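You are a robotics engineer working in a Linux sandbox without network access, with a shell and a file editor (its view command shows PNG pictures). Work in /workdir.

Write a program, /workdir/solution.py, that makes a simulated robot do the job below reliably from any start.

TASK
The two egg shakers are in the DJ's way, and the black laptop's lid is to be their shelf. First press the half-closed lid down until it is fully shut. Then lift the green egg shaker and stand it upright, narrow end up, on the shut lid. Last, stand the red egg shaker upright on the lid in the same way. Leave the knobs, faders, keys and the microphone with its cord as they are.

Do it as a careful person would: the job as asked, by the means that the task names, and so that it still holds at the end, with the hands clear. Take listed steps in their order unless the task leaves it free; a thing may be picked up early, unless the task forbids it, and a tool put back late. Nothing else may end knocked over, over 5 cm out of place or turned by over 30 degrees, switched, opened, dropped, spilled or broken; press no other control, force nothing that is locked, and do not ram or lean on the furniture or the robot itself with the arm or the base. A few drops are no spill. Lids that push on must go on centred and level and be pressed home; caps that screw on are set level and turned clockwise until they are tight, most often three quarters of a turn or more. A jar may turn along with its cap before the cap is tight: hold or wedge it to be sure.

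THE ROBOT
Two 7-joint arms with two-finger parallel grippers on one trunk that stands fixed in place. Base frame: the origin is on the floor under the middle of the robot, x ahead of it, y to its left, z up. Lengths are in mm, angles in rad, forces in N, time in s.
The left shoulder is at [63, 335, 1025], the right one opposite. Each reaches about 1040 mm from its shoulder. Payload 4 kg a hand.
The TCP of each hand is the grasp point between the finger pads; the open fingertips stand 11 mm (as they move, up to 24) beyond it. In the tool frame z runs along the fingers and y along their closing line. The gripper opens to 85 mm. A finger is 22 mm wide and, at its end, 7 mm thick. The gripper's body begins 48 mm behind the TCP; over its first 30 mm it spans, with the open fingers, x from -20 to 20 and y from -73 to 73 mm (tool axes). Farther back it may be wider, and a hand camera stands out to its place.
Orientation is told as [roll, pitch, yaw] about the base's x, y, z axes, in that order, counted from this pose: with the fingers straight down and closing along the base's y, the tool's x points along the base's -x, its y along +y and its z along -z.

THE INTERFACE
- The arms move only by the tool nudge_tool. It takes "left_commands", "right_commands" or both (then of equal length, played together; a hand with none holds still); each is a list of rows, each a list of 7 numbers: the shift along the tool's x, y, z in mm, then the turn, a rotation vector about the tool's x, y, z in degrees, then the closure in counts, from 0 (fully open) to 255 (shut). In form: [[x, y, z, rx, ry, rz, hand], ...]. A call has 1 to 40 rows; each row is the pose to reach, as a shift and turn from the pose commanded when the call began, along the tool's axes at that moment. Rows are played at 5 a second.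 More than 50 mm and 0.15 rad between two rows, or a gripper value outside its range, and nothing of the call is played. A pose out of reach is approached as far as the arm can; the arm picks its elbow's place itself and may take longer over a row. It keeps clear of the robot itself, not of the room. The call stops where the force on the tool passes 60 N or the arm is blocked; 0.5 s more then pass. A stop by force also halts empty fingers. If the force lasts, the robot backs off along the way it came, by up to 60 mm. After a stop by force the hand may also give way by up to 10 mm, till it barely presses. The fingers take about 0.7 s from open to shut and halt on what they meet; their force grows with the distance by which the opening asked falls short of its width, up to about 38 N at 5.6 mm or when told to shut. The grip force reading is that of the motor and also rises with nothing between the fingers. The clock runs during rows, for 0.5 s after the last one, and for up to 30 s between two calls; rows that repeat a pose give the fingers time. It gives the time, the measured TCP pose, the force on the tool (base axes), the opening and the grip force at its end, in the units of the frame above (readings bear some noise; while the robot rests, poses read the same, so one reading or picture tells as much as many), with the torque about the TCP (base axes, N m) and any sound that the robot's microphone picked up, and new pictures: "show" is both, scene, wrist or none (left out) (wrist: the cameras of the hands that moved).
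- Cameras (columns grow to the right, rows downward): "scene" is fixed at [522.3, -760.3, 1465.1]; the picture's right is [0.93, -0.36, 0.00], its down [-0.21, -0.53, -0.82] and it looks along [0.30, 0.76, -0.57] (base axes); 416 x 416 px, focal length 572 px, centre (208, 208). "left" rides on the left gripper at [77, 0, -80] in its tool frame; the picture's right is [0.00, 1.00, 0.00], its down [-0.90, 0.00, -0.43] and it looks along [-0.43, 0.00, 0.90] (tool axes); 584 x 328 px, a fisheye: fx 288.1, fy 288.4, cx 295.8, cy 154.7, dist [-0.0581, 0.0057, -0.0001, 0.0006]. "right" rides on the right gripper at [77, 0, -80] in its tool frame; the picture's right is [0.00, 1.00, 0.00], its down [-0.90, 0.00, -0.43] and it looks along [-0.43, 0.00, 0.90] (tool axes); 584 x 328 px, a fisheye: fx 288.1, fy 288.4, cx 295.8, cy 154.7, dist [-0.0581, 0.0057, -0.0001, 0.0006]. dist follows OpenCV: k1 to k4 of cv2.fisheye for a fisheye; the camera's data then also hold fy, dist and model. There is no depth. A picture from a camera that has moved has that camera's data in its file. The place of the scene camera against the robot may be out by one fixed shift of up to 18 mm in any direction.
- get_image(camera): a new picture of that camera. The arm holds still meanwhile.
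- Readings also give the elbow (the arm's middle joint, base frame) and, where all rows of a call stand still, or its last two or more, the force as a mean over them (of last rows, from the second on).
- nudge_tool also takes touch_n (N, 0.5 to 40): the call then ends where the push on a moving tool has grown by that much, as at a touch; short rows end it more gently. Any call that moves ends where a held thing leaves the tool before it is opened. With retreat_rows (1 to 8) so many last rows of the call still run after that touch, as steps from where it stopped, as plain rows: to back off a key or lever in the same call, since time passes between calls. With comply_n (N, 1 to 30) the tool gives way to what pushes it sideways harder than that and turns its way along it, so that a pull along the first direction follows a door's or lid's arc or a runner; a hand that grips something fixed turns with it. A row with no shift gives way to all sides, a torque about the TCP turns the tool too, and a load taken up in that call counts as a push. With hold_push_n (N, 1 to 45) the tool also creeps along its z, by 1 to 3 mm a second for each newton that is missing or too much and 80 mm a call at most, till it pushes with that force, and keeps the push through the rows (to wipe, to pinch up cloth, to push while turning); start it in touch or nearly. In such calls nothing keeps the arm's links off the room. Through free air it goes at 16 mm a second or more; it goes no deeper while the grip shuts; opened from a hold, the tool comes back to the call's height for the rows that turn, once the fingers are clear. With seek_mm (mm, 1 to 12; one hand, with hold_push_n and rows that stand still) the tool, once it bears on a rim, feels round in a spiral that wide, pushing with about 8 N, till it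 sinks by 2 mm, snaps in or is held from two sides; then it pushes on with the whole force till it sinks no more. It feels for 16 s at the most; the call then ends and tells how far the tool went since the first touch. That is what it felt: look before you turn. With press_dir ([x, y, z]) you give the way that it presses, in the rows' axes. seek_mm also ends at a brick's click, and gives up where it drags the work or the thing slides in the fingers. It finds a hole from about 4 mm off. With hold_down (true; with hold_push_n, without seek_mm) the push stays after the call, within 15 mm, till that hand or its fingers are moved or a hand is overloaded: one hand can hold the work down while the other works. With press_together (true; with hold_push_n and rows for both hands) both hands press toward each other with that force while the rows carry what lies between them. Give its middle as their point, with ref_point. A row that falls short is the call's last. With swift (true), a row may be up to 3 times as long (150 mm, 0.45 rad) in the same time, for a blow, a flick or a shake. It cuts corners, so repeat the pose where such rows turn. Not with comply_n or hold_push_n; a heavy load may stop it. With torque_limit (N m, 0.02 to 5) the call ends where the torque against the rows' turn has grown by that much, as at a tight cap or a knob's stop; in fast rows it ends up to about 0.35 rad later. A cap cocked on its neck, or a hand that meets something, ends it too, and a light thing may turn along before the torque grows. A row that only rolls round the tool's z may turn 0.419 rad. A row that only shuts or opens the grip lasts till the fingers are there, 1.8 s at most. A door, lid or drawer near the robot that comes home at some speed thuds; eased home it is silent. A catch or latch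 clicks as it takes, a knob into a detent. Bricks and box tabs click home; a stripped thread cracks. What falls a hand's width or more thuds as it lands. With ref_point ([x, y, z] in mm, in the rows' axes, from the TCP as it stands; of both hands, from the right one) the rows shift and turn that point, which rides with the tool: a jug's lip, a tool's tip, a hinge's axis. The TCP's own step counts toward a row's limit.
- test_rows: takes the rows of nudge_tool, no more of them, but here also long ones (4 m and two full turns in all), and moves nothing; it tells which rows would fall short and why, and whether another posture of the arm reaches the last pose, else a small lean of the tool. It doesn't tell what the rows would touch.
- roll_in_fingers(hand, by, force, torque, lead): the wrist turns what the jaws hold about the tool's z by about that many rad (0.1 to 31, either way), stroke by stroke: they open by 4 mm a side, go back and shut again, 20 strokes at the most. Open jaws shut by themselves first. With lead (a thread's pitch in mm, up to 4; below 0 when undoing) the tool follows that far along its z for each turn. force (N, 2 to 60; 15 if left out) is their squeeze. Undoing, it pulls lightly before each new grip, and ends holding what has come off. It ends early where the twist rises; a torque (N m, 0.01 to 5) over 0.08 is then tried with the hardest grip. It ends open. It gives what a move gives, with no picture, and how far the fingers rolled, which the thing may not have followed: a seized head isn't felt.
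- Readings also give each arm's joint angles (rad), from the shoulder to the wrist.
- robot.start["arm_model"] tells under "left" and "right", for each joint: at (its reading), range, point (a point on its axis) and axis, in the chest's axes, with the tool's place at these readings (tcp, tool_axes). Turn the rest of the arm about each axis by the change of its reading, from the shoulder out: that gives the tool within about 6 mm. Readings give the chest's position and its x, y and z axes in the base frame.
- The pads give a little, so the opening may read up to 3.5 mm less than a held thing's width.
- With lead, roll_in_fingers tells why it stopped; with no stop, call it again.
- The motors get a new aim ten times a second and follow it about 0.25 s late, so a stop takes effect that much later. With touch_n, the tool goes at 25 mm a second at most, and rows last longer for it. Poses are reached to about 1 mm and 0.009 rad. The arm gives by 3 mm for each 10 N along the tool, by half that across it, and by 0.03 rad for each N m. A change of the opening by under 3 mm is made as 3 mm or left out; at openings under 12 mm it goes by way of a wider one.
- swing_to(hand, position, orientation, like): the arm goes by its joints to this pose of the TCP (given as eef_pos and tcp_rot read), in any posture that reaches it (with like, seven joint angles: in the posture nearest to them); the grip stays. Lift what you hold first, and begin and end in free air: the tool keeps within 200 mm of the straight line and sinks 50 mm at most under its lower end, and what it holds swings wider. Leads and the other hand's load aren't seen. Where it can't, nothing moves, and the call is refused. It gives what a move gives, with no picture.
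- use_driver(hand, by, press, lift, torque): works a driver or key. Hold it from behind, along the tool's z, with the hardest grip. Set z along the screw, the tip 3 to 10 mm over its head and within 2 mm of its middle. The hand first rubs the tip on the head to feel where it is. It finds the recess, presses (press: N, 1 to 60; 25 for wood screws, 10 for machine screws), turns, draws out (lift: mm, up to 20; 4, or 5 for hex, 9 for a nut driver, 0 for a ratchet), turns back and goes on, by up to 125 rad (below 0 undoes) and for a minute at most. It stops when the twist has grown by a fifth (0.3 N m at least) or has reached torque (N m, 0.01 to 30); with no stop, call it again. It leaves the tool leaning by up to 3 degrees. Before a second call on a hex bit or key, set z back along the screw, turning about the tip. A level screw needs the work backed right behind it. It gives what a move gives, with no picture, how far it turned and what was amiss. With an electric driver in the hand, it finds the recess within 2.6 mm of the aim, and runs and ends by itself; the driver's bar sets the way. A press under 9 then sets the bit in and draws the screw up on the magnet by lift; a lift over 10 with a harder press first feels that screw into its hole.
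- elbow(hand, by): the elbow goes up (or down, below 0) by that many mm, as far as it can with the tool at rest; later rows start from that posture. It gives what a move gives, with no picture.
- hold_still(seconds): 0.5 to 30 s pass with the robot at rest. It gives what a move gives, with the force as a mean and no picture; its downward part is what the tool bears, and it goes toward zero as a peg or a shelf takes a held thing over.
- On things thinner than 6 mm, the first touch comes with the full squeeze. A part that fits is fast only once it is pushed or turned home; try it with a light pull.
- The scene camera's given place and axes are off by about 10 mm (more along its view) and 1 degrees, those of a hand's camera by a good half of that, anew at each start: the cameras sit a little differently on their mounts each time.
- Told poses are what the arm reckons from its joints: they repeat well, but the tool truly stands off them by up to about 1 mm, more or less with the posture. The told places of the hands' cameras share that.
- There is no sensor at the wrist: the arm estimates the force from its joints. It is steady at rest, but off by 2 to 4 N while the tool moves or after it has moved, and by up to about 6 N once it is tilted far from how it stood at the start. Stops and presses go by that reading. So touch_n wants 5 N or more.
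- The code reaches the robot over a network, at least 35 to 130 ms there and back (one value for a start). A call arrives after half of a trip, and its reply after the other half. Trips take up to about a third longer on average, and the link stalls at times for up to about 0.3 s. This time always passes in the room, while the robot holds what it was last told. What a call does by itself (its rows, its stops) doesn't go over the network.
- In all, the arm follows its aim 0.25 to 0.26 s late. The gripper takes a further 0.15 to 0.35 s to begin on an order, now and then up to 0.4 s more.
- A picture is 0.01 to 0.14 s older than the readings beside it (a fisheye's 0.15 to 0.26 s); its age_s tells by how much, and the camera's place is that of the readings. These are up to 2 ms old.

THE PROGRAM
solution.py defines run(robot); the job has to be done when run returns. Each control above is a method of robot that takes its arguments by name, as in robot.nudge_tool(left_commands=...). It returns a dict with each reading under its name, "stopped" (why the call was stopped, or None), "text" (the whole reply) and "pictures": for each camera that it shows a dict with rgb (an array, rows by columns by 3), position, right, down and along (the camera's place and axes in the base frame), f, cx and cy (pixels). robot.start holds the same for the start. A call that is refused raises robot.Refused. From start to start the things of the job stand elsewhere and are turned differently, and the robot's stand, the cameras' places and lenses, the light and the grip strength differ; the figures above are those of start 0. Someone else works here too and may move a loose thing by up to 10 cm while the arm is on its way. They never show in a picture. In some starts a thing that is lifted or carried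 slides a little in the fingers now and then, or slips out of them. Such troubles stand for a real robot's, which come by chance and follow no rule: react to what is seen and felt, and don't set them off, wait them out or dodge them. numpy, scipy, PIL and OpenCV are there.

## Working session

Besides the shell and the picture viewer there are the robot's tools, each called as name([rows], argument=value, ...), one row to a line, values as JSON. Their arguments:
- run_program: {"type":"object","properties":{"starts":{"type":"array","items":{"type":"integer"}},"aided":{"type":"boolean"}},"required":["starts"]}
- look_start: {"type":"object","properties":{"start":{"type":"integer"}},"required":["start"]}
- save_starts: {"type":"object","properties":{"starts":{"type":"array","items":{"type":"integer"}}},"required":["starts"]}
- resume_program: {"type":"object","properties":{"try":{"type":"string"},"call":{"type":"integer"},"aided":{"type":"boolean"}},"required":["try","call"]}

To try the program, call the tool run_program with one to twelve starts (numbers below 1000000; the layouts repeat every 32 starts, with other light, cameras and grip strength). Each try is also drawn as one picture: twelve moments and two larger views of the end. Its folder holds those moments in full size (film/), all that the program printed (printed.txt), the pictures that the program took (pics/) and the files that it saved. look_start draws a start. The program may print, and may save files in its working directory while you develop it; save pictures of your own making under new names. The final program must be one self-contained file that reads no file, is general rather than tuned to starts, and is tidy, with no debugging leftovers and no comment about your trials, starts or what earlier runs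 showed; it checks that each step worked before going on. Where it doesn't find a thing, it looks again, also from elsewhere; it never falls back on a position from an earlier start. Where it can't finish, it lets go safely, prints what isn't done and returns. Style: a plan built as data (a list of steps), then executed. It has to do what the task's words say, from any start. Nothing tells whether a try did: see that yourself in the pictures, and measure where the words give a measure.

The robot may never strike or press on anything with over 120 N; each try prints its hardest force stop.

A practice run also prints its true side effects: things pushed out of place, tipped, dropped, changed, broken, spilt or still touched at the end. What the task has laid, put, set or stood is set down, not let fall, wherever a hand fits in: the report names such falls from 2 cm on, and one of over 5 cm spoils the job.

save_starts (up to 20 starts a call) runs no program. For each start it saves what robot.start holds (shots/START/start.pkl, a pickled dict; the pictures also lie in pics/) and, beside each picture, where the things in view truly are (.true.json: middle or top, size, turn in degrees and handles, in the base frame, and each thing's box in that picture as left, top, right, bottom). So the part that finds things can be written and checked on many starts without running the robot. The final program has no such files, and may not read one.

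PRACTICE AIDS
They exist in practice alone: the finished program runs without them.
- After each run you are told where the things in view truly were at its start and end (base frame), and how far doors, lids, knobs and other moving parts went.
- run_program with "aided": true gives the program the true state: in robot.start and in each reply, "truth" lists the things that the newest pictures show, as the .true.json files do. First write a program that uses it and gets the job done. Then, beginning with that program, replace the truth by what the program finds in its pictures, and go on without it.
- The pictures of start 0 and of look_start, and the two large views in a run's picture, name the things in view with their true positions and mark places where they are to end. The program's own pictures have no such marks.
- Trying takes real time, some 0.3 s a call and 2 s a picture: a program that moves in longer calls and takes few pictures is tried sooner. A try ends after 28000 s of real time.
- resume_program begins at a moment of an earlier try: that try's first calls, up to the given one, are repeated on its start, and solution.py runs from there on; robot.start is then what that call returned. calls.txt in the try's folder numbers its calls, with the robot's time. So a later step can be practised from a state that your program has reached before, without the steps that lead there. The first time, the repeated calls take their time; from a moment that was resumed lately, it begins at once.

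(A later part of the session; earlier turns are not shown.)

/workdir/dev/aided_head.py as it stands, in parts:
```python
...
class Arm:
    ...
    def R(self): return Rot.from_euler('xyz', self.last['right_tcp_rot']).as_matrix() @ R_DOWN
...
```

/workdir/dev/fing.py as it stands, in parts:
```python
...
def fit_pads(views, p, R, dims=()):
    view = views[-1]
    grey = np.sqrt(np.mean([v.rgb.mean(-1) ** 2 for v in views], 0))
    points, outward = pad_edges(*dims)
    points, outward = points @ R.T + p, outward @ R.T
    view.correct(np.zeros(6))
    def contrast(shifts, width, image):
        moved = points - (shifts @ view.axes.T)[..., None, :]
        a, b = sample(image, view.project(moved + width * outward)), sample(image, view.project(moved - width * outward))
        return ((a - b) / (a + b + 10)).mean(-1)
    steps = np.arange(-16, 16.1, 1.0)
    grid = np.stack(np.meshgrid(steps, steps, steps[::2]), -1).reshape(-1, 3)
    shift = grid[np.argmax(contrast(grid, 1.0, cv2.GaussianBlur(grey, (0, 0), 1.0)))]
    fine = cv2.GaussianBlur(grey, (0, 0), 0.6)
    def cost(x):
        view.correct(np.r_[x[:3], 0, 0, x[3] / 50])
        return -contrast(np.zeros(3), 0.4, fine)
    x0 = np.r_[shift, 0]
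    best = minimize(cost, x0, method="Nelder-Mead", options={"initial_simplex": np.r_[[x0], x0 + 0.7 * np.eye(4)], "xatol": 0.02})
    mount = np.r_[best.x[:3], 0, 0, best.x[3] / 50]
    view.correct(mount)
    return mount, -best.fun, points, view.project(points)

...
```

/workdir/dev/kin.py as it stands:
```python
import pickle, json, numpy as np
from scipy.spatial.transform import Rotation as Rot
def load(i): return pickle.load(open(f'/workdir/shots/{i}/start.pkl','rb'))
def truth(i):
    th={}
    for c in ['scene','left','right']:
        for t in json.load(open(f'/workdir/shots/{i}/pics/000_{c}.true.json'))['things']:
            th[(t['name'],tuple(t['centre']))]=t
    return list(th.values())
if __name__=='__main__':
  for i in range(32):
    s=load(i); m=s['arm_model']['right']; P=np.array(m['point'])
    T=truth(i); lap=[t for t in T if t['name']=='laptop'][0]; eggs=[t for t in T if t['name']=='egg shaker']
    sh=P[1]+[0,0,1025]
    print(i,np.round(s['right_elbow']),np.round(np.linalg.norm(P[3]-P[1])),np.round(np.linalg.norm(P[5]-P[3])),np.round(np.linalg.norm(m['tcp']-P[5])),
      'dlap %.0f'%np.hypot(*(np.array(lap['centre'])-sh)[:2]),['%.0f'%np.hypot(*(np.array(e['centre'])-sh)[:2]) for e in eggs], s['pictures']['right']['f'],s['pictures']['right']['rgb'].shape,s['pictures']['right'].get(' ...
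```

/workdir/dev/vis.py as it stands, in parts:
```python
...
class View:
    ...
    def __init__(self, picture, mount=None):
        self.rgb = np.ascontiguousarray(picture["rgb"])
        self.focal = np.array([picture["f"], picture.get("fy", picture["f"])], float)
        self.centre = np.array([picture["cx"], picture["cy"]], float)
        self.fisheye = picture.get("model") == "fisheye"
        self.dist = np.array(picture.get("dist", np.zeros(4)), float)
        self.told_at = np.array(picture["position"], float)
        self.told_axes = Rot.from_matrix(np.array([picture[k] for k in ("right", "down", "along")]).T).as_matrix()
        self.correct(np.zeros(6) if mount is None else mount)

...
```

```bash
cd /workdir; cat dev/t8.py; python3 - <<'E'
import sys; sys.path.insert(0,'dev')
from kin import *
for t in truth(0): print({k:v for k,v in t.items() if k!='box'})
E
python3 - <<'E'
import pickle, numpy as np
from PIL import Image
ims=[]
for run in ['003_start0','004_start3','004_start10','004_start29']:
    L=pickle.load(open(f'/workdir/runs/{run}/log.pkl','rb'))
    row=[]
    for tag,r in L:
        if tag in('look1','look2','look3'):
            row.append(np.array(Image.fromarray(r['pictures']['right']['rgb']).resize((584,328))))
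    ims.append(np.concatenate(row,1))
Image.fromarray(np.concatenate(ims,0)).save('/workdir/dev/v.png')
E
```

```text
import sys,pickle,time,json; sys.path.insert(0,'/workdir/dev')
from fing import *
P,MM=pickle.load(open('/workdir/dev/mounts.pkl','rb'))
d='004_start1'; L=pickle.load(open(f'/workdir/runs/{d}/log.pkl','rb'))
T={}
for t,r in L:
    for x in r.get('truth',[]): T[x['name']]=x
import glob
for f in glob.glob('/workdir/runs/004_start1/pics/*true*'): print(f)
a=np.array(T['controller left gain knob']['pivot']); b=np.array(T['controller right gain knob']['pivot'])
print(a,b,T['controller master knob']['pivot'])
yaw=np.radians(-44.6); u=np.array([np.cos(yaw),np.sin(yaw),0]); v=np.cross(UP,u)
o=np.array([684.5,-115.7,0])+118*u
for n,x in T.items():
    if not n.startswith(('mixer ch','controller right pad','controller left pad')): print(n[-22:],np.round([(x['centre']-o)@u,(x['centre']-o)@v,x['centre'][2]]).astype(int),end='; ')
ims=[]
for tag,z,vr in(('look3',829,(400,40)),('cal3',836,(100,-180))):
    r=[r for t,r in L if t==tag][0]; V=View(r['pictures']['right'],MM[d])
    K=2; uu,vv=np.meshgrid(np.arange(-340,280,1/K),np.arange(vr[0],vr[1],-1/K))
    px=V.project(o+uu[...,None]*u+vv[...,None]*v+z*UP).astype(np.float32)
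    im=cv2.remap(V.rgb,px[...,0],px[...,1],cv2.INTER_CUBIC); im=(255*(im/255)**.6).astype(np.uint8)
    for g in range(-300,280,50):
        for h in range(-150,400,50):
            q=(int((g+340)*K),int((vr[0]-h)*K)); cv2.circle(im,q,2,(255,255,0),-1)
            if g%100==0 and h%100==0: cv2.putText(im,f'{g},{h}',q,0,.4,(255,255,0))
    ims.append(im)
cv2.imwrite('/workdir/dev/v.png',np.vstack(ims)[:,:,::-1])
{'name': 'laptop lid', 'centre': [913.0, -52.0, 885.0], 'handles': [[843.0, -121.0, 942.0]], 'moves': 'turns', 'axis': [-0.71, 0.71, 0.0], 'pivot': [984.0, 20.0, 824.0], 'now': 30.0, 'shut_open': [0.0, 116.0]}
{'name': 'egg shaker', 'centre': [626.0, -139.0, 879.0], 'size': [42.0, 42.0, 56.0], 'yaw': 31.0, 'tilt': 0, 'foot_top_z': [851.0, 907.0]}
{'name': 'laptop', 'centre': [902.0, -62.0, 810.0], 'size': [362.0, 236.0, 20.0], 'yaw': -45.0, 'tilt': 0, 'foot_top_z': [800.0, 820.0]}
{'name': 'egg shaker', 'centre': [832.0, -322.0, 879.0], 'size': [42.0, 42.0, 56.0], 'yaw': 119.0, 'tilt': 0, 'foot_top_z': [851.0, 907.0]}
{'name': 'mixer channel one pan knob', 'centre': [586.0, 278.0, 886.0], 'handles': [[586.0, 278.0, 888.0]], 'moves': 'turns', 'axis': [0.09, 0.09, -0.99], 'pivot': [587.0, 279.0, 878.0], 'now': 135.0, 'shut_open': [0.0, 270.0]}
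{'name': 'mixer channel one echo knob', 'centre': [602.0, 294.0, 889.0], 'handles': [[602.0, 294.0, 891.0]], 'moves': 'turns', 'axis': [0.09, 0.09, -0.99], 'pivot': [603.0, 295.0, 881.0], 'now': 0.0, 'shut_open': [0.0, 270.0]}
{'name': 'mixer channel one monitor knob', 'centre': [618.0, 310.0, 892.0], 'handles': [[618.0, 310.0, 894.0]], 'moves': 'turns', 'axis': [0.09, 0.09, -0.99], 'pivot': [619.0, 311.0, 884.0], 'now': 0.0, 'shut_open': [0.0, 270.0]}
{'name': 'mixer channel one fader', 'centre': [558.0, 250.0, 880.0], 'handles': [[558.0, 250.0, 881.0]], 'moves': 'slides', 'axis': [0.7, 0.7, 0.13], 'now': 57.0, 'shut_open': [0.0, 60.0]}
{'name': 'mixer channel one bass knob', 'centre': [634.0, 326.0, 895.0], 'handles': [[634.0, 326.0, 897.0]], 'moves': 'turns', 'axis': [0.09, 0.09, -0.99], 'pivot': [635.0, 327.0, 886.0], 'now': 135.0, 'shut_open': [0.0, 270.0]}
{'name': 'mixer channel two pan knob', 'centre': [607.0, 258.0, 886.0], 'handles': [[606.0, 258.0, 888.0]], 'moves': 'turns', 'axis': [0.09, 0.09, -0.99], 'pivot': [607.0, 259.0, 878.0], 'now': 135.0, 'shut_open': [0.0, 270.0]}
{'name': 'mixer channel two echo knob', 'centre': [623.0, 274.0, 889.0], 'handles': [[622.0, 274.0, 891.0]], 'moves': 'turns', 'axis': [0.09, 0.09, -0.99], 'pivot': [623.0, 275.0, 881.0], 'now': 0.0, 'shut_open': [0.0, 270.0]}
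{'name': 'mixer channel one mid knob', 'centre': [650.0, 342.0, 898.0], 'handles': [[650.0, 342.0, 900.0]], 'moves': 'turns', 'axis': [0.09, 0.09, -0.99], 'pivot': [651.0, 343.0, 889.0], 'now': 135.0, 'shut_open': [0.0, 270.0]}
{'name': 'mixer channel two monitor knob', 'centre': [639.0, 290.0, 892.0], 'handles': [[638.0, 290.0, 894.0]], 'moves': 'turns', 'axis': [0.09, 0.09, -0.99], 'pivot': [639.0, 291.0, 884.0], 'now': 0.0, 'shut_open': [0.0, 270.0]}
{'name': 'mixer channel two fader', 'centre': [576.0, 228.0, 879.0], 'handles': [[576.0, 228.0, 880.0]], 'moves': 'slides', 'axis': [0.7, 0.7, 0.13], 'now': 54.0, 'shut_open': [0.0, 60.0]}
{'name': 'mixer channel two bass knob', 'centre': [655.0, 306.0, 895.0], 'handles': [[654.0, 306.0, 897.0]], 'moves': 'turns', 'axis': [0.09, 0.09, -0.99], 'pivot': [655.0, 307.0, 886.0], 'now': 135.0, 'shut_open': [0.0, 270.0]}
{'name': 'mixer channel one treble knob', 'centre': [666.0, 358.0, 901.0], 'handles': [[666.0, 358.0, 903.0]], 'moves': 'turns', 'axis': [0.09, 0.09, -0.99], 'pivot': [667.0, 359.0, 892.0], 'now': 135.0, 'shut_open': [0.0, 270.0]}
```

View /workdir/dev/v.png

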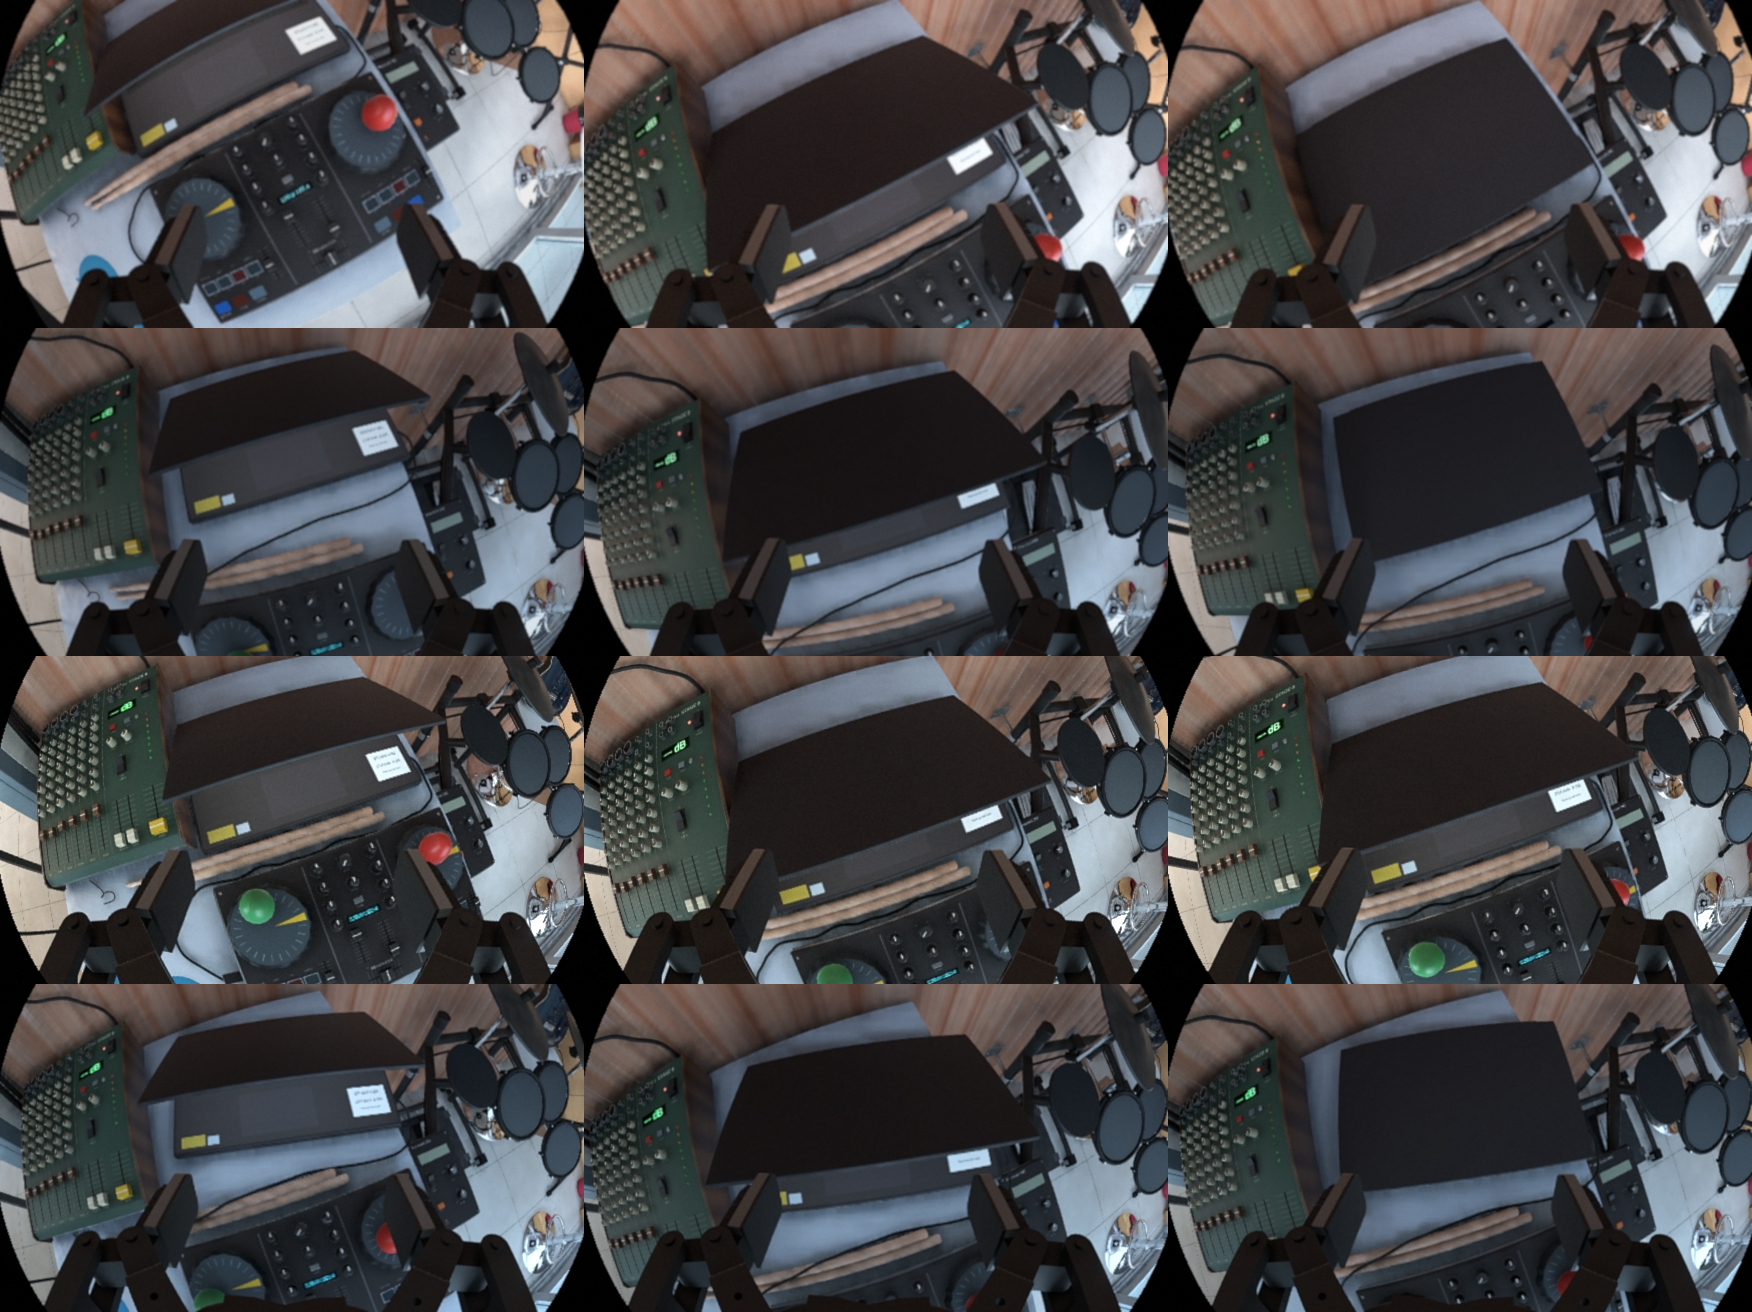

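```bash
mkdir -p /workdir/src; cd /workdir; cat > src/a_head.py <<'E'
"""Shut the laptop's lid, then stand the green and the red egg shaker upright on it.

Lengths are in mm and angles in rad. The right arm does all the work, guided by its hand camera.
"""
from dataclasses import dataclass

import cv2
import numpy as np
from scipy.ndimage import map_coordinates
from scipy.optimize import least_squares, minimize
from scipy.spatial.transform import Rotation

UP = np.array([0.0, 0.0, 1.0])
FINGERS_DOWN = np.diag([-1.0, 1.0, -1.0])

# An egg shaker's radius along its axis, from the flat foot to the narrow end.
EGG_PROFILE = np.array([(-28.5, 9.3), (-24, 14.5), (-16, 18.6), (-6, 20.4), (4, 18.7), (14, 16.3),
                        (23, 10.4), (26.5, 6.1)])
EGG_FOOT = 28.0
EGG_WAIST = -5.0

# The laptop and the DJ controller; heights count from the table's top.
LID_WIDTH, LID_DEPTH, LID_THICKNESS, HINGE_HEIGHT = 360.0, 234.0, 5.0, 24.0
DECK_HALF_WIDTH, DECK_FRONT, DECK_BACK, DECK_HEIGHT = 175.0, -136.0, 70.0, 36.0
WHEEL_OFFSET, WHEEL_RADIUS, WHEEL_HEIGHT = 118.0, 54.0, 51.0


class Trouble(Exception):
    """A step cannot be finished."""


# ---------------------------------------------------------------- geometry

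def unit(vector):
    return np.asarray(vector, float) / np.linalg.norm(vector)


def level(heading):
    """The horizontal unit vector of a heading."""
    return np.stack([np.cos(heading), np.sin(heading), np.zeros_like(heading)], -1)


def heading_of(vector):
    return np.arctan2(vector[..., 1], vector[..., 0])


def attitude(heading, tilt):
    """Tool axes with the fingers tilted from straight down toward a heading, the camera on top."""
    ahead = level(float(heading))
    x = np.cos(tilt) * ahead + np.sin(tilt) * UP
    z = np.sin(tilt) * ahead - np.cos(tilt) * UP
    return np.column_stack([x, np.cross(z, x), z])


def rolled(axes, angle):
    return axes @ Rotation.from_rotvec([0, 0, angle]).as_matrix()


def lean_of(axis):
    return np.arccos(np.clip(axis[2], -1, 1))

E
cat > src/b_see.py <<'E'

# ---------------------------------------------------------------- pictures

def sample(image, pixels):
    return map_coordinates(image, [pixels[..., 1], pixels[..., 0]], order=1, mode="nearest")


class View:
    """One picture with its camera's lens and place, and the hand that shows in it."""

    def __init__(self, picture, hand=None, mount=np.zeros(6)):
        self.rgb = np.ascontiguousarray(picture["rgb"])
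        self.focal = np.array([picture["f"], picture.get("fy", picture["f"])], float)
        self.centre = np.array([picture["cx"], picture["cy"]], float) - 0.5
        self.dist = np.array(picture["dist"], float) if picture.get("model") == "fisheye" else None
        self.told_at = np.array(picture["position"], float)
        told = np.array([picture[key] for key in ("right", "down", "along")]).T
        self.told_axes = Rotation.from_matrix(told).as_matrix()
        self.hand = hand
        self.remount(mount)

    def remount(self, mount):
        self.at = self.told_at + self.told_axes @ mount[:3]
        self.axes = self.told_axes @ Rotation.from_rotvec(mount[3:]).as_matrix()

    def bend(self, angle):
        if self.dist is None:
            return np.tan(angle)
        return angle * np.polyval(np.r_[self.dist[3::-1], 1.0], angle * angle)

    def local_rays(self, pixels):
        xy = (np.asarray(pixels, float) - self.centre) / self.focal
        radius = np.maximum(np.linalg.norm(xy, axis=-1, keepdims=True), 1e-9)
        angles = np.linspace(0, 1.45, 1500)
        angle = np.interp(radius, self.bend(angles), angles)
        return np.concatenate([xy * np.sin(angle) / radius, np.cos(angle)], -1)

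    def project(self, points):
        local = (points - self.at) @ self.axes
        radius = np.maximum(np.hypot(local[..., 0], local[..., 1]), 1e-9)
        angle = np.minimum(np.arctan2(radius, local[..., 2]), 1.5)
        return local[..., :2] * (self.bend(angle) / radius)[..., None] * self.focal + self.centre

    def clear(self, pixels):
        """Which pixels lie well inside the picture and beside the fingers."""
        rays = self.local_rays(pixels)
        size = np.array(self.rgb.shape[1::-1])
        free = np.all((pixels > 1) & (pixels < size - 2), -1) & (rays[..., 2] > 0.5)
        if self.hand is None:
            return free
        tcp, tool, gap = self.hand
        eye, rays = (self.at - tcp) @ tool, rays @ self.axes.T @ tool
        for side in (-11.0, 11.0):
            hit = eye + rays * ((side - eye[0]) / np.minimum(rays[..., :1], -1e-6))
            free &= (hit[..., 2] > finger_reach(gap) + 2) | ((abs(hit[..., 1]) < gap / 2 - 2) & (hit[..., 2] > -40))
        return free


def finger_reach(gap):
    """How far the fingertips stand beyond the TCP at an opening."""
    return np.interp(gap, [0, 20, 40, 60, 75, 85], [24.5, 24.5, 22.5, 19, 14.5, 11])


def calibrate_mount(views):
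    """The hand camera's true seat, from the edges of the open finger pads in several pictures."""
    edges = [((11, 43.5, 10), (11, 48, 10), (0, 0, 2)), ((8, 42.5, 10), (-8, 42.5, 10), (0, -1, 0)),
             ((-11, 42.5, 7), (-11, 42.5, -18), (0, -1, 0)), ((11, 49.5, 8.5), (11, 49.5, 2), (0, 1, 0))]
    points = np.concatenate([np.linspace(start, end, 8) for start, end, _ in edges])
    outward = np.repeat([way for _, _, way in edges], 8, axis=0)
    view, mirror = views[-1], np.array([1, -1, 1])
    tcp, tool, _ = view.hand
    points, outward = np.r_[points, points * mirror] @ tool.T + tcp, np.r_[outward, outward * mirror] @ tool.T
    grey = np.sqrt(np.mean([each.rgb.mean(-1) ** 2 for each in views], 0))
    soft, sharp = (cv2.GaussianBlur(grey, (0, 0), blur) for blur in (1.0, 0.6))

    def contrast(image, moved, width):
        outer, inner = (sample(image, view.project(moved + side * width * outward)) for side in (1, -1))
        return ((outer - inner) / (outer + inner + 10)).mean(-1)

    def as_mount(x):
        return np.r_[x[:3], 0, 0, x[3] / 50]

    def cost(x):
        view.remount(as_mount(x))
        return -contrast(sharp, points, 0.4)

    view.remount(np.zeros(6))
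    steps = np.arange(-16, 16.1)
    shifts = np.stack(np.meshgrid(steps, steps, steps[::2]), -1).reshape(-1, 3)
    first = np.r_[shifts[np.argmax(contrast(soft, points - (shifts @ view.axes.T)[:, None], 1.0))], 0]
    simplex = np.r_[[first], first + 0.7 * np.eye(4)]
    best = minimize(cost, first, method="Nelder-Mead", options={"initial_simplex": simplex, "xatol": 0.02})
    return as_mount(best.x) if -best.fun > 0.05 else None


# ---------------------------------------------------------------- the laptop and the controller

@dataclass
class Slab:
    """A thing that stands on the table: its place, the heading of its long side, a lid's angle."""
    origin: np.ndarray
    yaw: float
    angle: float = 0.0

    def point(self, along, back, height):
        return self.origin + along * level(self.yaw) + back * level(self.yaw + np.pi / 2) + height * UP

    def local(self, points):
        return (points - self.origin) @ np.column_stack([level(self.yaw), level(self.yaw + np.pi / 2), UP])


def placed(poses, table, along, back, height):
    """Points given in a slab's own axes, for many poses (x, y, yaw, ...) at once."""
    x, y, cos, sin = poses[:, :1], poses[:, 1:2], np.cos(poses[:, 2:3]), np.sin(poses[:, 2:3])
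    return np.stack(np.broadcast_arrays(x + along * cos - back * sin, y + along * sin + back * cos, table + height), -1)


def on_lid(along, reach, angle):
    """Laptop coordinates of a point on the lid's top, so far from the hinge."""
    back = LID_DEPTH / 2 - reach * np.cos(angle) + LID_THICKNESS * np.sin(angle)
    return along, back, HINGE_HEIGHT + reach * np.sin(angle) + LID_THICKNESS * np.cos(angle)


def rectangle(left, right, near, far, count):
    """Points round a rectangle and the outward direction at each."""
    share = (np.arange(count) + 0.5) / count
    across, deep = left + share * (right - left), near + share * (far - near)
    sides = [(across, near), (across, far), (left, deep), (right, deep)]
    points = np.concatenate([np.column_stack(np.broadcast_arrays(*side)) for side in sides])
    return points, np.repeat([(0, -1), (0, 1), (-1, 0), (1, 0)], count, axis=0)


class Shades:
    """A view's log brightness, looked up by points in the room; NaN where they don't show."""

    def __init__(self, view):
        self.view = view
        grey = np.log(cv2.GaussianBlur(view.rgb.mean(-1), (0, 0), 0.8) + 6)
        rows, columns = np.indices(grey.shape)
        self.image = np.where(view.clear(np.stack([columns, rows], -1)), grey, np.nan)

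    def __call__(self, points):
        return sample(self.image, self.view.project(points))


def best_pose(score, guess, spread):
    """Evolve a crowd of poses toward the highest score, while the edges are probed ever more finely."""
    random = np.random.default_rng(0)
    crowd = guess + spread * random.uniform(-1, 1, (6000, len(guess)))
    for width in np.geomspace(14, 2.5, 14):
        scores = score(crowd, width)
        elite = crowd[np.argsort(-scores)[:60]]
        children = np.repeat(elite, 12, axis=0)
        crowd = np.r_[elite, children + random.normal(size=children.shape) * width * POSE_STEP[:len(guess)]]
    return elite[0], scores.max()


POSE_STEP = np.array([0.6, 0.6, 0.004, 0.004])


def step_up(outer, inner):
    return np.nan_to_num(np.tanh((outer - inner) / 0.3)).mean(-1)


def fit_laptop(views, guess, spread):
    """The laptop's pose and lid angle at which the lid is an evenly dark rectangle, and how well it fits."""
    table, shades = guess.origin[2], [Shades(view) for view in views]
    rim, outward = rectangle(-LID_WIDTH / 2, LID_WIDTH / 2, 0, LID_DEPTH, 10)
    field = np.stack(np.meshgrid(np.linspace(-0.3, 0.3, 4) * LID_WIDTH, np.linspace(0.25, 0.75, 3) * LID_DEPTH), -1)

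    def score(poses, width):
        spots = np.r_[rim + width * outward, rim - width * outward, field.reshape(-1, 2)]
        points = placed(poses, table, *on_lid(spots[:, 0], spots[:, 1], np.maximum(poses[:, 3:], 0)))
        total = 0
        for shade in shades:
            outer, inside = np.split(shade(points), [len(rim)], axis=1)
            tone = np.nansum(inside, 1, keepdims=True) / np.maximum(np.isfinite(inside).sum(1, keepdims=True), 1)
            blotchy = np.nan_to_num(np.minimum(abs(inside - tone) / 0.5, 1), nan=0.2).mean(1)
            total += step_up(outer, inside[:, :len(rim)]) - blotchy
        return total / len(shades)

    pose, quality = best_pose(score, np.r_[guess.origin[:2], guess.yaw, guess.angle], np.array(spread))
    return Slab(np.r_[pose[:2], table], pose[2], max(pose[3], 0)), quality


def fit_deck(views, guess):
    """The controller's pose, from its dark outline on the table and its two lighter jog wheels."""
    table, shades = guess.origin[2], [Shades(view) for view in views]
    rim, outward = rectangle(-DECK_HALF_WIDTH, DECK_HALF_WIDTH, DECK_FRONT, DECK_BACK, 10)
    spokes = np.tile(level(np.linspace(0, 2 * np.pi, 12, endpoint=False))[:, :2], (2, 1))
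    wheels = np.repeat([(-WHEEL_OFFSET, 0), (WHEEL_OFFSET, 0)], 12, axis=0) + WHEEL_RADIUS * spokes
    edge, lighter = np.r_[rim, wheels], np.r_[outward, -spokes]
    height = np.r_[np.full(len(rim), DECK_HEIGHT), np.full(len(wheels), WHEEL_HEIGHT)]

    def score(poses, width):
        light, dark = (placed(poses, table, *(edge + side * width * lighter).T, height) for side in (1, -1))
        return np.mean([step_up(shade(light), shade(dark)) for shade in shades], 0)

    pose, quality = best_pose(score, np.r_[guess.origin[:2], guess.yaw], np.array([50, 50, 0.35]))
    return Slab(np.r_[pose[:2], table], pose[2]), quality

E
cat > dev/u1.py <<'E'
import sys,pickle,time,glob,json
exec(open('/workdir/src/a_head.py').read()+open('/workdir/src/b_see.py').read())
np.set_printoptions(precision=1,suppress=True,linewidth=200)
def hand(r): return (np.array(r['right_eef_pos']),Rotation.from_euler('xyz',r['right_tcp_rot']).as_matrix()@FINGERS_DOWN,r['right_finger_gap'])
def V(r,m=np.zeros(6)): return View(r['pictures']['right'],hand(r),m)
def draw(v,pts,im):
    for p in v.project(pts).reshape(-1,2): cv2.circle(im,tuple(int(round(x)) for x in p),1,(255,255,0),-1)
if __name__=='__main__':
  ims=[]
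  for d in sorted(glob.glob('/workdir/runs/00[34]*')):
    L=pickle.load(open(d+'/log.pkl','rb')); G={}
    for t,r in L: G.setdefault(t,r)
    T={}
    for t,r in L:
        for x in r.get('truth',[]): T.setdefault(x['name'],x)
    m=calibrate_mount([V(G['cal%d'%i]) for i in range(4)])
    eggs=sorted([np.array(x['centre']) for x in G['cal0']['truth'] if x['name']=='egg shaker'],key=lambda c:-c[1])
    mid=(eggs[0]+eggs[1])/2; mid[2]=800
    t0=time.time()
    deck,q0=fit_deck([V(G['cal%d'%i],m) for i in (0,3)],Slab(mid,heading_of(eggs[1]-eggs[0])))
    t1=time.time()
    mk=deck.local(np.array(T['controller left gain knob']['pivot'])),deck.local(np.array(T['controller right gain knob']['pivot']))
    lap=T['laptop']
    g=Slab(deck.point(0,270,0),deck.yaw,.5)
    out=[]
    for tags in (['look1','look2'],['look2'],['look1'],['look3']):
        l,q=fit_laptop([V(G[t],m) for t in tags],g,[130,130,.45,.5])
        out.append('%s y%.1f a%.1f q%.2f'%(l.origin[:2]-lap['centre'][:2],np.degrees(l.yaw)-lap['yaw'],np.degrees(l.angle),q))
    print(d[-7:],'deck q%.2f'%q0,mk[0][:2],mk[1][:2],'lap',deck.local(np.array(lap['centre']))[:2],'%.0f'%(lap['yaw']-np.degrees(deck.yaw)),T['laptop lid']['now'],'|'.join(out),'%.1f %.1f'%(t1-t0,(time.time()-t1)/4))
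E
python3 dev/u1.py
```

```text
Traceback (most recent call last):
  File "/workdir/dev/u1.py", line 16, in <module>
    m=calibrate_mount([V(G['cal%d'%i]) for i in range(4)])
                         ~^^^^^^^^^^^
KeyError: 'cal0'
```

```bash
cd /workdir; sed -i "s#runs/00\[34\]\*#runs/004*#" dev/u1.py; python3 dev/u1.py
```

```text
_start1 deck q0.49 [-35.1  46.3] [41.3 46.7] lap [  4.9 237.4] -1 30.0 [-1.3  4.7] y-0.1 a29.7 q0.43|[-0.4  5.3] y-0.2 a29.4 q0.46|[-1.6  4.9] y-0.3 a29.7 q0.42|[-5.8 12.5] y-1.1 a5.2 q0.35 0.5 0.3
start10 deck q0.55 [-34.7  47.4] [41.3 47.6] lap [  1.7 238.5] 0 30.0 [2.6 4.3] y-0.7 a30.0 q0.42|[2.6 4.9] y-0.7 a30.0 q0.45|[2.2 5. ] y-0.6 a30.1 q0.38|[1.5 4.4] y-0.7 a30.1 q0.50 0.5 0.3
start14 deck q0.55 [-39.3  51.7] [36.4 51.9] lap [ 36.5 279.6] -4 29.3 [-1.5 -1.9] y0.5 a29.3 q0.56|[-1.1 -1.4] y0.5 a29.4 q0.66|[-2.1 -3.4] y0.4 a29.6 q0.58|[1.  0.5] y0.3 a0.8 q0.72 0.5 0.3
start18 deck q0.56 [-38.2  48.7] [37.5 49. ] lap [ 24.5 356.6] -7 28.8 [0.6 3.7] y0.1 a28.6 q0.46|[0.5 3.4] y-0.1 a28.5 q0.52|[-1.3  2.5] y0.1 a29.1 q0.41|[2.8 4.9] y-0.0 a0.5 q0.50 0.5 0.3
_start2 deck q0.53 [-40.6  52. ] [35.  52.5] lap [ 37.2 311.3] -0 29.3 [-1.1 -4.6] y-0.4 a29.5 q0.46|[-1.  -4.7] y-0.4 a29.7 q0.48|[-2.2 -5.4] y-0.7 a29.8 q0.57|[ 0.4 -2.1] y-0.6 a0.0 q0.67 0.5 0.3
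start29 deck q0.59 [-39.7  48.4] [36.7 48.5] lap [ 52.1 287.2] -12 29.3 [ 2.9 -1. ] y0.2 a29.2 q0.64|[ 3.1 -0.8] y0.2 a29.2 q0.71|[ 3.3 -0.6] y0.4 a29.2 q0.59|[5.5 1.2] y-0.2 a0.0 q0.69 0.5 0.3
_start3 deck q0.57 [-39.7  50.8] [36.7 50. ] lap [ 30.3 316.7] 2 29.3 [ 0.9 -1.4] y-0.3 a29.5 q0.57|[0.6 0.1] y-0.2 a29.5 q0.66|[ 0.1 -2.7] y-0.4 a29.8 q0.58|[3.  0.3] y-0.5 a0.0 q0.66 0.5 0.3
_start5 deck q0.50 [-34.1  47.2] [41.6 46.5] lap [  5.6 238.1] -1 30.0 [-2.2  3.4] y0.1 a29.9 q0.43|[-0.9  2.8] y-0.0 a29.8 q0.49|[-3.9  1.9] y0.0 a30.4 q0.46|[-5.9  7.3] y-0.4 a3.9 q0.42 0.6 0.3
```

```bash
cd /workdir; cat > src/c_egg.py <<'E'

# ---------------------------------------------------------------- the egg shakers

@dataclass
class Egg:
    centre: np.ndarray
    axis: np.ndarray

    @property
    def upright(self):
        return lean_of(self.axis) < np.radians(8)


def egg_extent(cosine):
    """How far an egg reaches from its centre in directions with this cosine to its axis."""
    sine = np.sqrt(np.maximum(1 - cosine ** 2, 0))
    return (np.multiply.outer(cosine, EGG_PROFILE[:, 0]) + np.multiply.outer(sine, EGG_PROFILE[:, 1])).max(-1)


class Outline:
    """The planes through a camera that graze one coloured patch where nothing hides its edge."""

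    def __init__(self, view, pixels):
        rays = view.local_rays(pixels) @ view.axes.T
        self.view, self.ray = view, unit(rays.mean(0))
        right = unit(np.cross(view.axes[:, 1], self.ray))
        ways = level(np.linspace(0, 2 * np.pi, 48, endpoint=False))[:, :2] @ [right, np.cross(self.ray, right)]
        extents = (rays / (rays @ self.ray)[:, None]) @ ways.T
        normals = ways - extents.max(0)[:, None] * self.ray
        grazed = pixels[extents.argmax(0)]
        free = view.clear(grazed[:, None] + [(0, 0), (3, 0), (-3, 0), (0, 3), (0, -3)]).all(1)
        self.normals = (normals / np.linalg.norm(normals, axis=1, keepdims=True))[free]
        self.rough = view.at + self.ray * 22.0 / np.sin(np.arctan(extents.max(0).mean()))

    def gaps(self, centre, axis):
        """By how many pixels an egg in this pose would stand out over each plane."""
        offset = centre - self.view.at
        return (self.normals @ offset + egg_extent(self.normals @ axis)) * self.view.focal[0] / np.linalg.norm(offset)

    def misses(self, point):
        return np.linalg.norm(np.cross(point - self.view.at, self.ray))


def outlines(view, colour):
    """The outlines of all round patches of an egg's colour."""
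    red, green, blue = np.moveaxis(cv2.GaussianBlur(view.rgb, (0, 0), 0.7).astype(np.float32), -1, 0)
    if colour == "green":
        chroma, least = green - np.maximum(red, blue) - 0.5 * np.maximum(red - blue, 0), 0.14
    else:
        chroma, least = red - np.maximum(green, blue) - 1.5 * np.maximum(green - blue, 0), 0.3
    mask = (chroma > least * (np.maximum.reduce([red, green, blue]) + 15)) & (chroma > 10)
    mask = cv2.morphologyEx(mask.astype(np.uint8), cv2.MORPH_OPEN, np.ones((3, 3), np.uint8))
    _, labels, boxes, _ = cv2.connectedComponentsWithStats(mask)
    square, disc = np.ones((7, 7), np.uint8), cv2.getStructuringElement(cv2.MORPH_ELLIPSE, (13, 13))
    found = []
    for label, (x, y, width, height, area) in enumerate(boxes):
        if label == 0 or area < 50:
            continue
        box = np.s_[max(y - 8, 0):y + height + 8, max(x - 8, 0):x + width + 8]
        patch = labels[box] == label
        tint = chroma[box] * cv2.dilate(patch.astype(np.uint8), square)
        full = np.maximum(cv2.dilate(tint, square), 0.5 * np.median(tint[patch]))
        fine = cv2.resize(tint / full, None, fx=4, fy=4, interpolation=cv2.INTER_CUBIC) > 0.5
        fine = cv2.morphologyEx(fine.astype(np.uint8), cv2.MORPH_OPEN, disc)
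        contours = cv2.findContours(fine, cv2.RETR_EXTERNAL, cv2.CHAIN_APPROX_NONE)[0]
        contour = max(contours, key=cv2.contourArea, default=None)
        if contour is None or cv2.contourArea(contour) <= 0.75 * cv2.contourArea(cv2.convexHull(contour)):
            continue
        outline = Outline(view, (contour[:, 0] + 0.5) / 4 - 0.5 + [box[1].start, box[0].start])
        if len(outline.normals) >= 24:
            found.append(outline)
    return found


def fit_egg(seen, centre, axis, turning):
    """The egg pose near this one that fills the outlines best, with its mean misfit in pixels."""
    sideways = np.linalg.svd([axis])[2][1:]

    def pose(x):
        return x[:3], unit(axis + x[3:] @ sideways / 30) if turning else axis

    def gaps(x):
        return np.concatenate([outline.gaps(*pose(x)) for outline in seen])

    best = least_squares(gaps, np.r_[centre, 0, 0] if turning else centre, loss="soft_l1", f_scale=0.7, max_nfev=40)
    return Egg(*pose(best.x)), np.mean(abs(best.fun))


def find_egg(views, colour, near, radius):
    """The egg that these views agree on within a radius of a place, or None."""
    patches = [outlines(view, colour) for view in views]
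    choices = []
    for seed in (outline for each in patches for outline in each):
        if np.linalg.norm(seed.rough - near) > radius or any(seed in seen for seen, _, _ in choices):
            continue
        seen = [min(each, key=lambda outline: outline.misses(seed.rough)) for each in patches if each]
        seen = [outline for outline in seen if outline.misses(seed.rough) < 40]
        choices.append((seen, *fit_egg(seen, seed.rough, UP, turning=False)))
    if not choices:
        return None
    seen, egg, misfit = min(choices, key=lambda choice: (choice[2] + 1) / len(choice[0]))
    fits = [fit_egg(seen, egg.centre, axis, turning=True) for axis in [UP, *level(np.arange(6) * np.pi / 3)]]
    turned, turned_misfit = min(fits, key=lambda fit: fit[1])
    return egg, misfit, turned, turned_misfit, len(seen)

E
cat > dev/u2.py <<'E'
exec(open('/workdir/dev/u1.py').read().split("if __name__")[0]); exec(open('/workdir/src/c_egg.py').read())
for d in sorted(glob.glob('/workdir/runs/004*')):
    L=pickle.load(open(d+'/log.pkl','rb')); G={}
    for t,r in L: G.setdefault(t,[]).append(r)
    m=calibrate_mount([V(G['cal%d'%i][0]) for i in range(4)])
    eggs=sorted([np.array(x['centre']) for x in G['cal0'][0]['truth'] if x['name']=='egg shaker'],key=lambda c:-c[1])
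    for k,col in enumerate(('green','red')):
        out=[]
        for tags in (['cal0','cal1','cal2','cal3'],['pre'],['pre2'],['at'],['back']):
            try: R=[G[t][0 if t.startswith('cal') else k] for t in tags]
            except Exception: continue
            tr=[x for x in R[-1]['truth'] if x['name']=='egg shaker']
            f=find_egg([V(r,m) for r in R],col,eggs[k],400)
            if f is None or not tr: out.append('none'); continue
            e,mis,e2,mis2,n=f
            x=min(tr,key=lambda x:np.linalg.norm(x['centre']-e.centre))
            out.append('%s %.2f>%.2f %2.0f/%2.0f'%(e.centre-x['centre'],mis,mis2,np.degrees(lean_of(e2.axis)),x['tilt']))
        print(d[-2:],col[0],' | '.join(out))
E
python3 dev/u2.py; cat dev/tilt_test.py | head -40
```

```text
t1 g [0.8 3.3 0.4] 1.26>1.12 178/ 0 | [ 0.4  4.3 -0.1] 0.21>0.17 156/ 0 | [-0.1  2.5 -0.5] 0.24>0.15 172/ 0 | [-0.2  1.4 -1.8] 0.77>0.50  4/ 0 | [ 4.3  3.7 30.3] 2.00>0.20 136/53
t1 r [-1.9  6.   1.6] 1.05>1.05  1/ 0 | [1.4 3.3 0.1] 0.17>0.12  2/ 0 | [ 0.7  2.2 -1.5] 0.26>0.17  2/ 0 | [ 0.8  1.3 -1.5] 0.17>0.17  0/ 0 | [-0.6  3.7  3.8] 0.12>0.10  1/ 0
10 g [4.5 3.3 3.4] 1.31>1.10 174/ 0 | [2.1 3.1 6.4] 0.20>0.11 163/ 0 | [3.7 1.6 7.6] 0.17>0.13 167/ 0 | [3.5 1.2 7.2] 0.17>0.14  2/ 0
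10 r [1.9 4.  4.8] 0.85>0.85  1/ 0
14 g [ 0.2 -0.3 -2.4] 0.81>0.68 178/ 0 | [ 1.   0.4 -1.9] 0.19>0.13 175/ 0 | [1.  0.3 0.2] 0.22>0.17  2/ 0 | [ 0.4  0.6 -0.7] 0.36>0.36  1/ 0 | [0.4 0.4 3.7] 0.16>0.12 164/ 0
14 r [1.2 0.9 0.2] 0.44>0.44  0/ 0 | [ 2.1 -0.  -0.2] 0.20>0.17  2/ 0 | [1.5 0.8 0.1] 0.32>0.14  4/ 0 | [1.5 1.  0.9] 0.37>0.29  2/ 0 | [0.7 0.7 4. ] 0.12>0.09  2/ 0
18 g [ 1.9  1.8 -2.5] 0.96>0.82 176/ 0 | [1.7 0.8 0.3] 0.44>0.34  7/ 0 | [1.5 1.  1.3] 0.59>0.42 145/ 0 | [1.2 0.3 1.3] 0.33>0.31  1/ 0 | [ 1.1  1.3 -4.5] 0.57>0.16 161/ 0
18 r [1.3 0.2 0.2] 0.67>0.66  2/ 0 | [ 1.1 -0.9  4. ] 0.15>0.15  1/ 0 | [ 1.1 -0.4  2.8] 0.22>0.16  2/ 0 | [ 1.2 -0.4  2.8] 0.29>0.22  2/ 0 | [ 0.1 -0.1  5.8] 0.14>0.13  1/ 0
t2 g [ 0.7 -0.7 -1.9] 0.69>0.67 177/ 0 | [ 0.9 -0.1 -0.6] 0.22>0.22  2/ 0 | [ 1.2 -0.6 -1.6] 0.26>0.19 156/ 0 | [ 1.6 -0.3 -0.9] 0.42>0.34  2/ 0 | [ 0.7 -1.   1.9] 0.23>0.15 154/ 0
t2 r [ 0.6 -0.4 -0.9] 0.40>0.37  2/ 0 | [ 1.7 -1.1 -1.3] 0.17>0.16  1/ 0 | [ 1.  -2.  -0.5] 0.15>0.13  2/ 0 | [ 1.3 -0.9  0.2] 0.36>0.30  2/ 0 | [ 0.8 -0.9  3.1] 0.15>0.14  0/ 0
29 g [ 1.7  0.5 -3.9] 1.02>0.89 178/ 0 | [ 2.9  0.8 -2.4] 0.27>0.27  1/ 0 | [ 1.5  0.7 -0.7] 0.31>0.30  0/ 0 | [ 1.3  1.2 -0.7] 0.70>0.47 16/ 0 | [1.5 1.2 2.4] 0.23>0.19  3/ 0
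29 r [2.5 1.2 1.5] 0.79>0.78  2/ 0 | [ 2.1  0.7 -0.3] 0.13>0.12  1/ 0 | [1.1 1.5 0. ] 0.19>0.18  1/ 0 | [1.2 1.6 0.6] 0.27>0.27  0/ 0 | [1.6 1.1 4.8] 0.10>0.10  1/ 0
t3 g [ 1.2 -0.3 -2.2] 1.03>0.99 179/ 0 | [ 2.4 -0.1 -1.3] 0.19>0.19  0/ 0 | [ 2.7  0.3 -1. ] 0.19>0.17  2/ 0 | [1.6 0.7 0.1] 0.38>0.36  1/ 0
t3 r [2.5 0.4 0.1] 0.76>0.74  2/ 0
t5 g [ 0.8  2.1 -0.7] 0.51>0.46  3/ 0 | [ 0.5  2.1 -3.4] 0.24>0.18  3/ 0 | [ 0.9  1.9 -0.5] 0.32>0.16 173/ 0 | [ 0.6  1.4 -0.1] 0.69>0.39  4/ 0 | [-0.3  1.3  2.3] 0.15>0.13  1/ 0
t5 r [-0.5  3.2 -0.2] 0.50>0.49  1/ 0 | [1.1 2.8 0. ] 0.13>0.10  1/ 0 | [0.6 1.5 0.2] 0.17>0.14  1/ 0 | [1.2 1.  0.2] 0.27>0.25  1/ 0 | [-0.9  2.3  4.1] 0.12>0.11  1/ 0
def run(robot):
    arm = Arm(robot); S = arm.kin.shoulder
    try: body(robot, arm, S)
    finally: pickle.dump(arm.log, open('log.pkl', 'wb'))
def body(robot, arm, S):
    def egg(near):
        return min([t for t in arm.last['truth'] if t['name'] == 'egg shaker'], key=lambda t: np.linalg.norm(t['centre'] - near))
    azi = lambda p: np.arctan2(p[1] - S[1], p[0] - S[0])
    e = np.array([634., -247, 879]); az = azi(e)
    arm.go('stage', [(np.array([480., -400, 1100]), arm.R)])
    arm.swing(np.array([620., -400, 1085]), attitude(-.1, .4), [-.6, .5, -.6, 1.4, .3, 1.0, 0])
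    spot = np.array([500., -150, 800])
    for a in (0, 15, 25, 35, 50, 65):
        t0 = np.radians(max(a - 15, 20)); t1 = t0 - np.radians(a)
        e = np.array(egg(e)['centre']); R = attitude(azi(e), t0); off = -5 * UP - 11 * R[:, 2] + 2 * R[:, 0]
        arm.go('pre', [(e + off - 30 * R[:, 2] + 60 * UP, R), (e + off - 45 * R[:, 2] + 10 * UP, R)], grip=0, show='wrist')
        e = np.array(egg(e)['centre'])
        arm.go('at', [(e + off, R)], step=12, hold=1, show='wrist')
        arm.go('close', [(arm.p, R)], grip=255, hold=2)
        arm.go('lift', [(arm.p + 30 * UP, R)], step=15)
        R2 = attitude(azi(spot), t1); off = - 11 * R2[:, 2] + 2 * R2[:, 0]
        arm.go('carry', [(np.r_[spot[:2], arm.p[2]] , R), (spot + off + 38 * UP, R2)], step=20, show='wrist')
        arm.go('down', [(arm.p - 20 * UP, R2)], step=1.5, touch_n=5)
        print(a, 'held', egg(spot)['centre'], egg(spot)['tilt'])
        arm.go('open', [(arm.p, R2)], grip=0, hold=2)
        print('   open', egg(spot)['centre'], egg(spot)['tilt'])
        arm.go('back', [(arm.p - 60 * R2[:, 2] + 30 * UP, R2)], step=15, show='wrist')
        for i in range(3):
            arm.last = robot.hold_still(seconds=.7)
            print('   after', egg(spot)['centre'], egg(spot)['tilt'])
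        e = np.array(egg(spot)['centre'])
        if egg(spot)['tilt'] > 10:
            print(egg(spot))
            for h, t in ((0, .3), (-.8, .5), (.5, .6), (0, .9)):
                R = attitude(azi(e) + h, t)
                arm.go('view', [(e - 60 * R[:, 2] + 10 * UP, R)], show='wrist', hold=1)
            break
```

```bash
cd /workdir; python3 - <<'E'
import re
s=open('src/c_egg.py').read()
a=s.index('class Outline:'); b=s.index('def outlines(')
s=s[:a]+'''class Outline:
    """The planes through a camera that graze one coloured patch where nothing hides its edge."""

    def __init__(self, view, pixels):
        rays = view.local_rays(pixels)
        self.view, self.ray = view, unit(rays.mean(0))
        right = unit(np.cross([0, 1, 0], self.ray))
        ways = level(np.linspace(0, 2 * np.pi, 48, endpoint=False))[:, :2] @ [right, np.cross(self.ray, right)]
        extents = (rays / (rays @ self.ray)[:, None]) @ ways.T
        normals = ways - extents.max(0)[:, None] * self.ray
        grazed = pixels[extents.argmax(0)]
        free = view.clear(grazed[:, None] + [(0, 0), (3, 0), (-3, 0), (0, 3), (0, -3)]).all(1)
        self.normals = (normals / np.linalg.norm(normals, axis=1, keepdims=True))[free]
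        self.rough = view.at + view.axes @ self.ray * 22.0 / np.sin(np.arctan(extents.max(0).mean()))

    def gaps(self, centre, axis):
        """By how many pixels an egg in this pose would stand out over each plane."""
        offset, axis = (centre - self.view.at) @ self.view.axes, axis @ self.view.axes
        return (self.normals @ offset + egg_extent(self.normals @ axis)) * self.view.focal[0] / np.linalg.norm(offset)

    def misses(self, point):
        return np.linalg.norm(np.cross(point - self.view.at, self.view.axes @ self.ray))


'''+s[b:]
open('src/c_egg.py','w').write(s)
E
cat > dev/u3.py <<'E'
exec(open('/workdir/dev/u1.py').read().split("if __name__")[0]); exec(open('/workdir/src/c_egg.py').read())
np.set_printoptions(precision=2)
P,MM=pickle.load(open('/workdir/dev/mounts.pkl','rb'))
data=[];pads={}
runs=sorted(glob.glob('/workdir/runs/004*'))
for k,d in enumerate(runs):
    L=pickle.load(open(d+'/log.pkl','rb')); G={}
    for t,r in L: G.setdefault(t,[]).append(r)
    m=calibrate_mount([V(G['cal%d'%i][0]) for i in range(4)]); pads[k]=m
    for t in ['cal0','cal1','cal2','cal3','pre','pre2','at','back','look1']:
        for r in G.get(t,[]):
            v=V(r,m)
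            for col in('green','red'):
                for o in outlines(v,col):
                    for x in r['truth']:
                        if x['name']=='egg shaker' and x['tilt']==0 and np.linalg.norm(o.rough-x['centre'])<30 and len(o.normals)>40: data.append((k,t,col,o,np.array(x['centre'])))
print(len(data))
Z=np.array([-28,-25,-19,-12,-5,3,11,18,24,27.5]); R0=np.interp(Z,EGG_PROFILE[:,0],EGG_PROFILE[:,1])
def res(x):
    global EGG_PROFILE
    EGG_PROFILE=np.column_stack([Z,x[:10]]); EGG_PROFILE[0,0]=x[10]; EGG_PROFILE[-1,0]=x[11]
    M=x[14:].reshape(-1,6)*[1,1,1,.01,.01,.01]; out=[]
    for k,t,col,o,c in data:
        o.view.remount(M[k]); out.append(o.gaps(c,UP)+x[12+(col=='red')])
    return np.concatenate(out+[.3*(x[:10]-R0)])
x0=np.r_[R0,-28,27.5,0,0,np.concatenate([pads[k]*[1,1,1,100,100,100] for k in pads])]
b=least_squares(res,x0,loss='soft_l1',f_scale=.5)
res(b.x); print(EGG_PROFILE.T,b.x[12:14],np.mean(abs(b.fun)))
M=b.x[14:].reshape(-1,6)
for k,d in enumerate(runs): print(d[-3:],M[k],pads[k]*[1,1,1,100,100,100])
pickle.dump({d:M[k]*[1,1,1,.01,.01,.01] for k,d in enumerate(runs)},open('/workdir/dev/mounts2.pkl','wb'))
E
python3 dev/u3.py
```

```text
120
[[ -1.35 -25.   -19.   -12.    -5.     3.    11.    18.    24.    27.52]
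 [  9.88  12.95  17.72  19.66  20.53  18.87  17.45  14.46  10.21   6.02]] [-0.24 -0.15] 0.5517272958862665
rt1 [-1.5   2.18  6.72 -1.48  1.23 -0.46] [-1.65  3.73  8.48  0.    0.   -0.59]
t10 [-0.92  6.03  3.26  0.04  1.2  -0.02] [-1.6   4.29 -2.65  0.    0.    1.13]
t14 [-0.1   3.5   8.79 -0.25 -0.61  1.63] [-1.68  2.78  9.67  0.    0.    1.32]
t18 [ 2.86  8.51  5.1  -0.21  0.57  0.62] [3.78 6.98 4.51 0.   0.   1.26]
rt2 [ 0.37  1.23  4.26  0.12 -0.13 -0.29] [ 1.11  0.14  6.16  0.    0.   -0.22]
t29 [ 4.06  6.02 -5.87 -1.01 -0.71  0.05] [ 1.99  6.24 -5.13  0.    0.    0.07]
rt3 [-0.7  -2.02 -2.38 -0.21 -1.01  0.13] [-2.24 -3.63 -1.93  0.    0.   -0.23]
rt5 [ 2.57 -0.97  8.05 -0.12  0.63  0.1 ] [ 2.17 -1.71  8.84  0.    0.    0.23]
```

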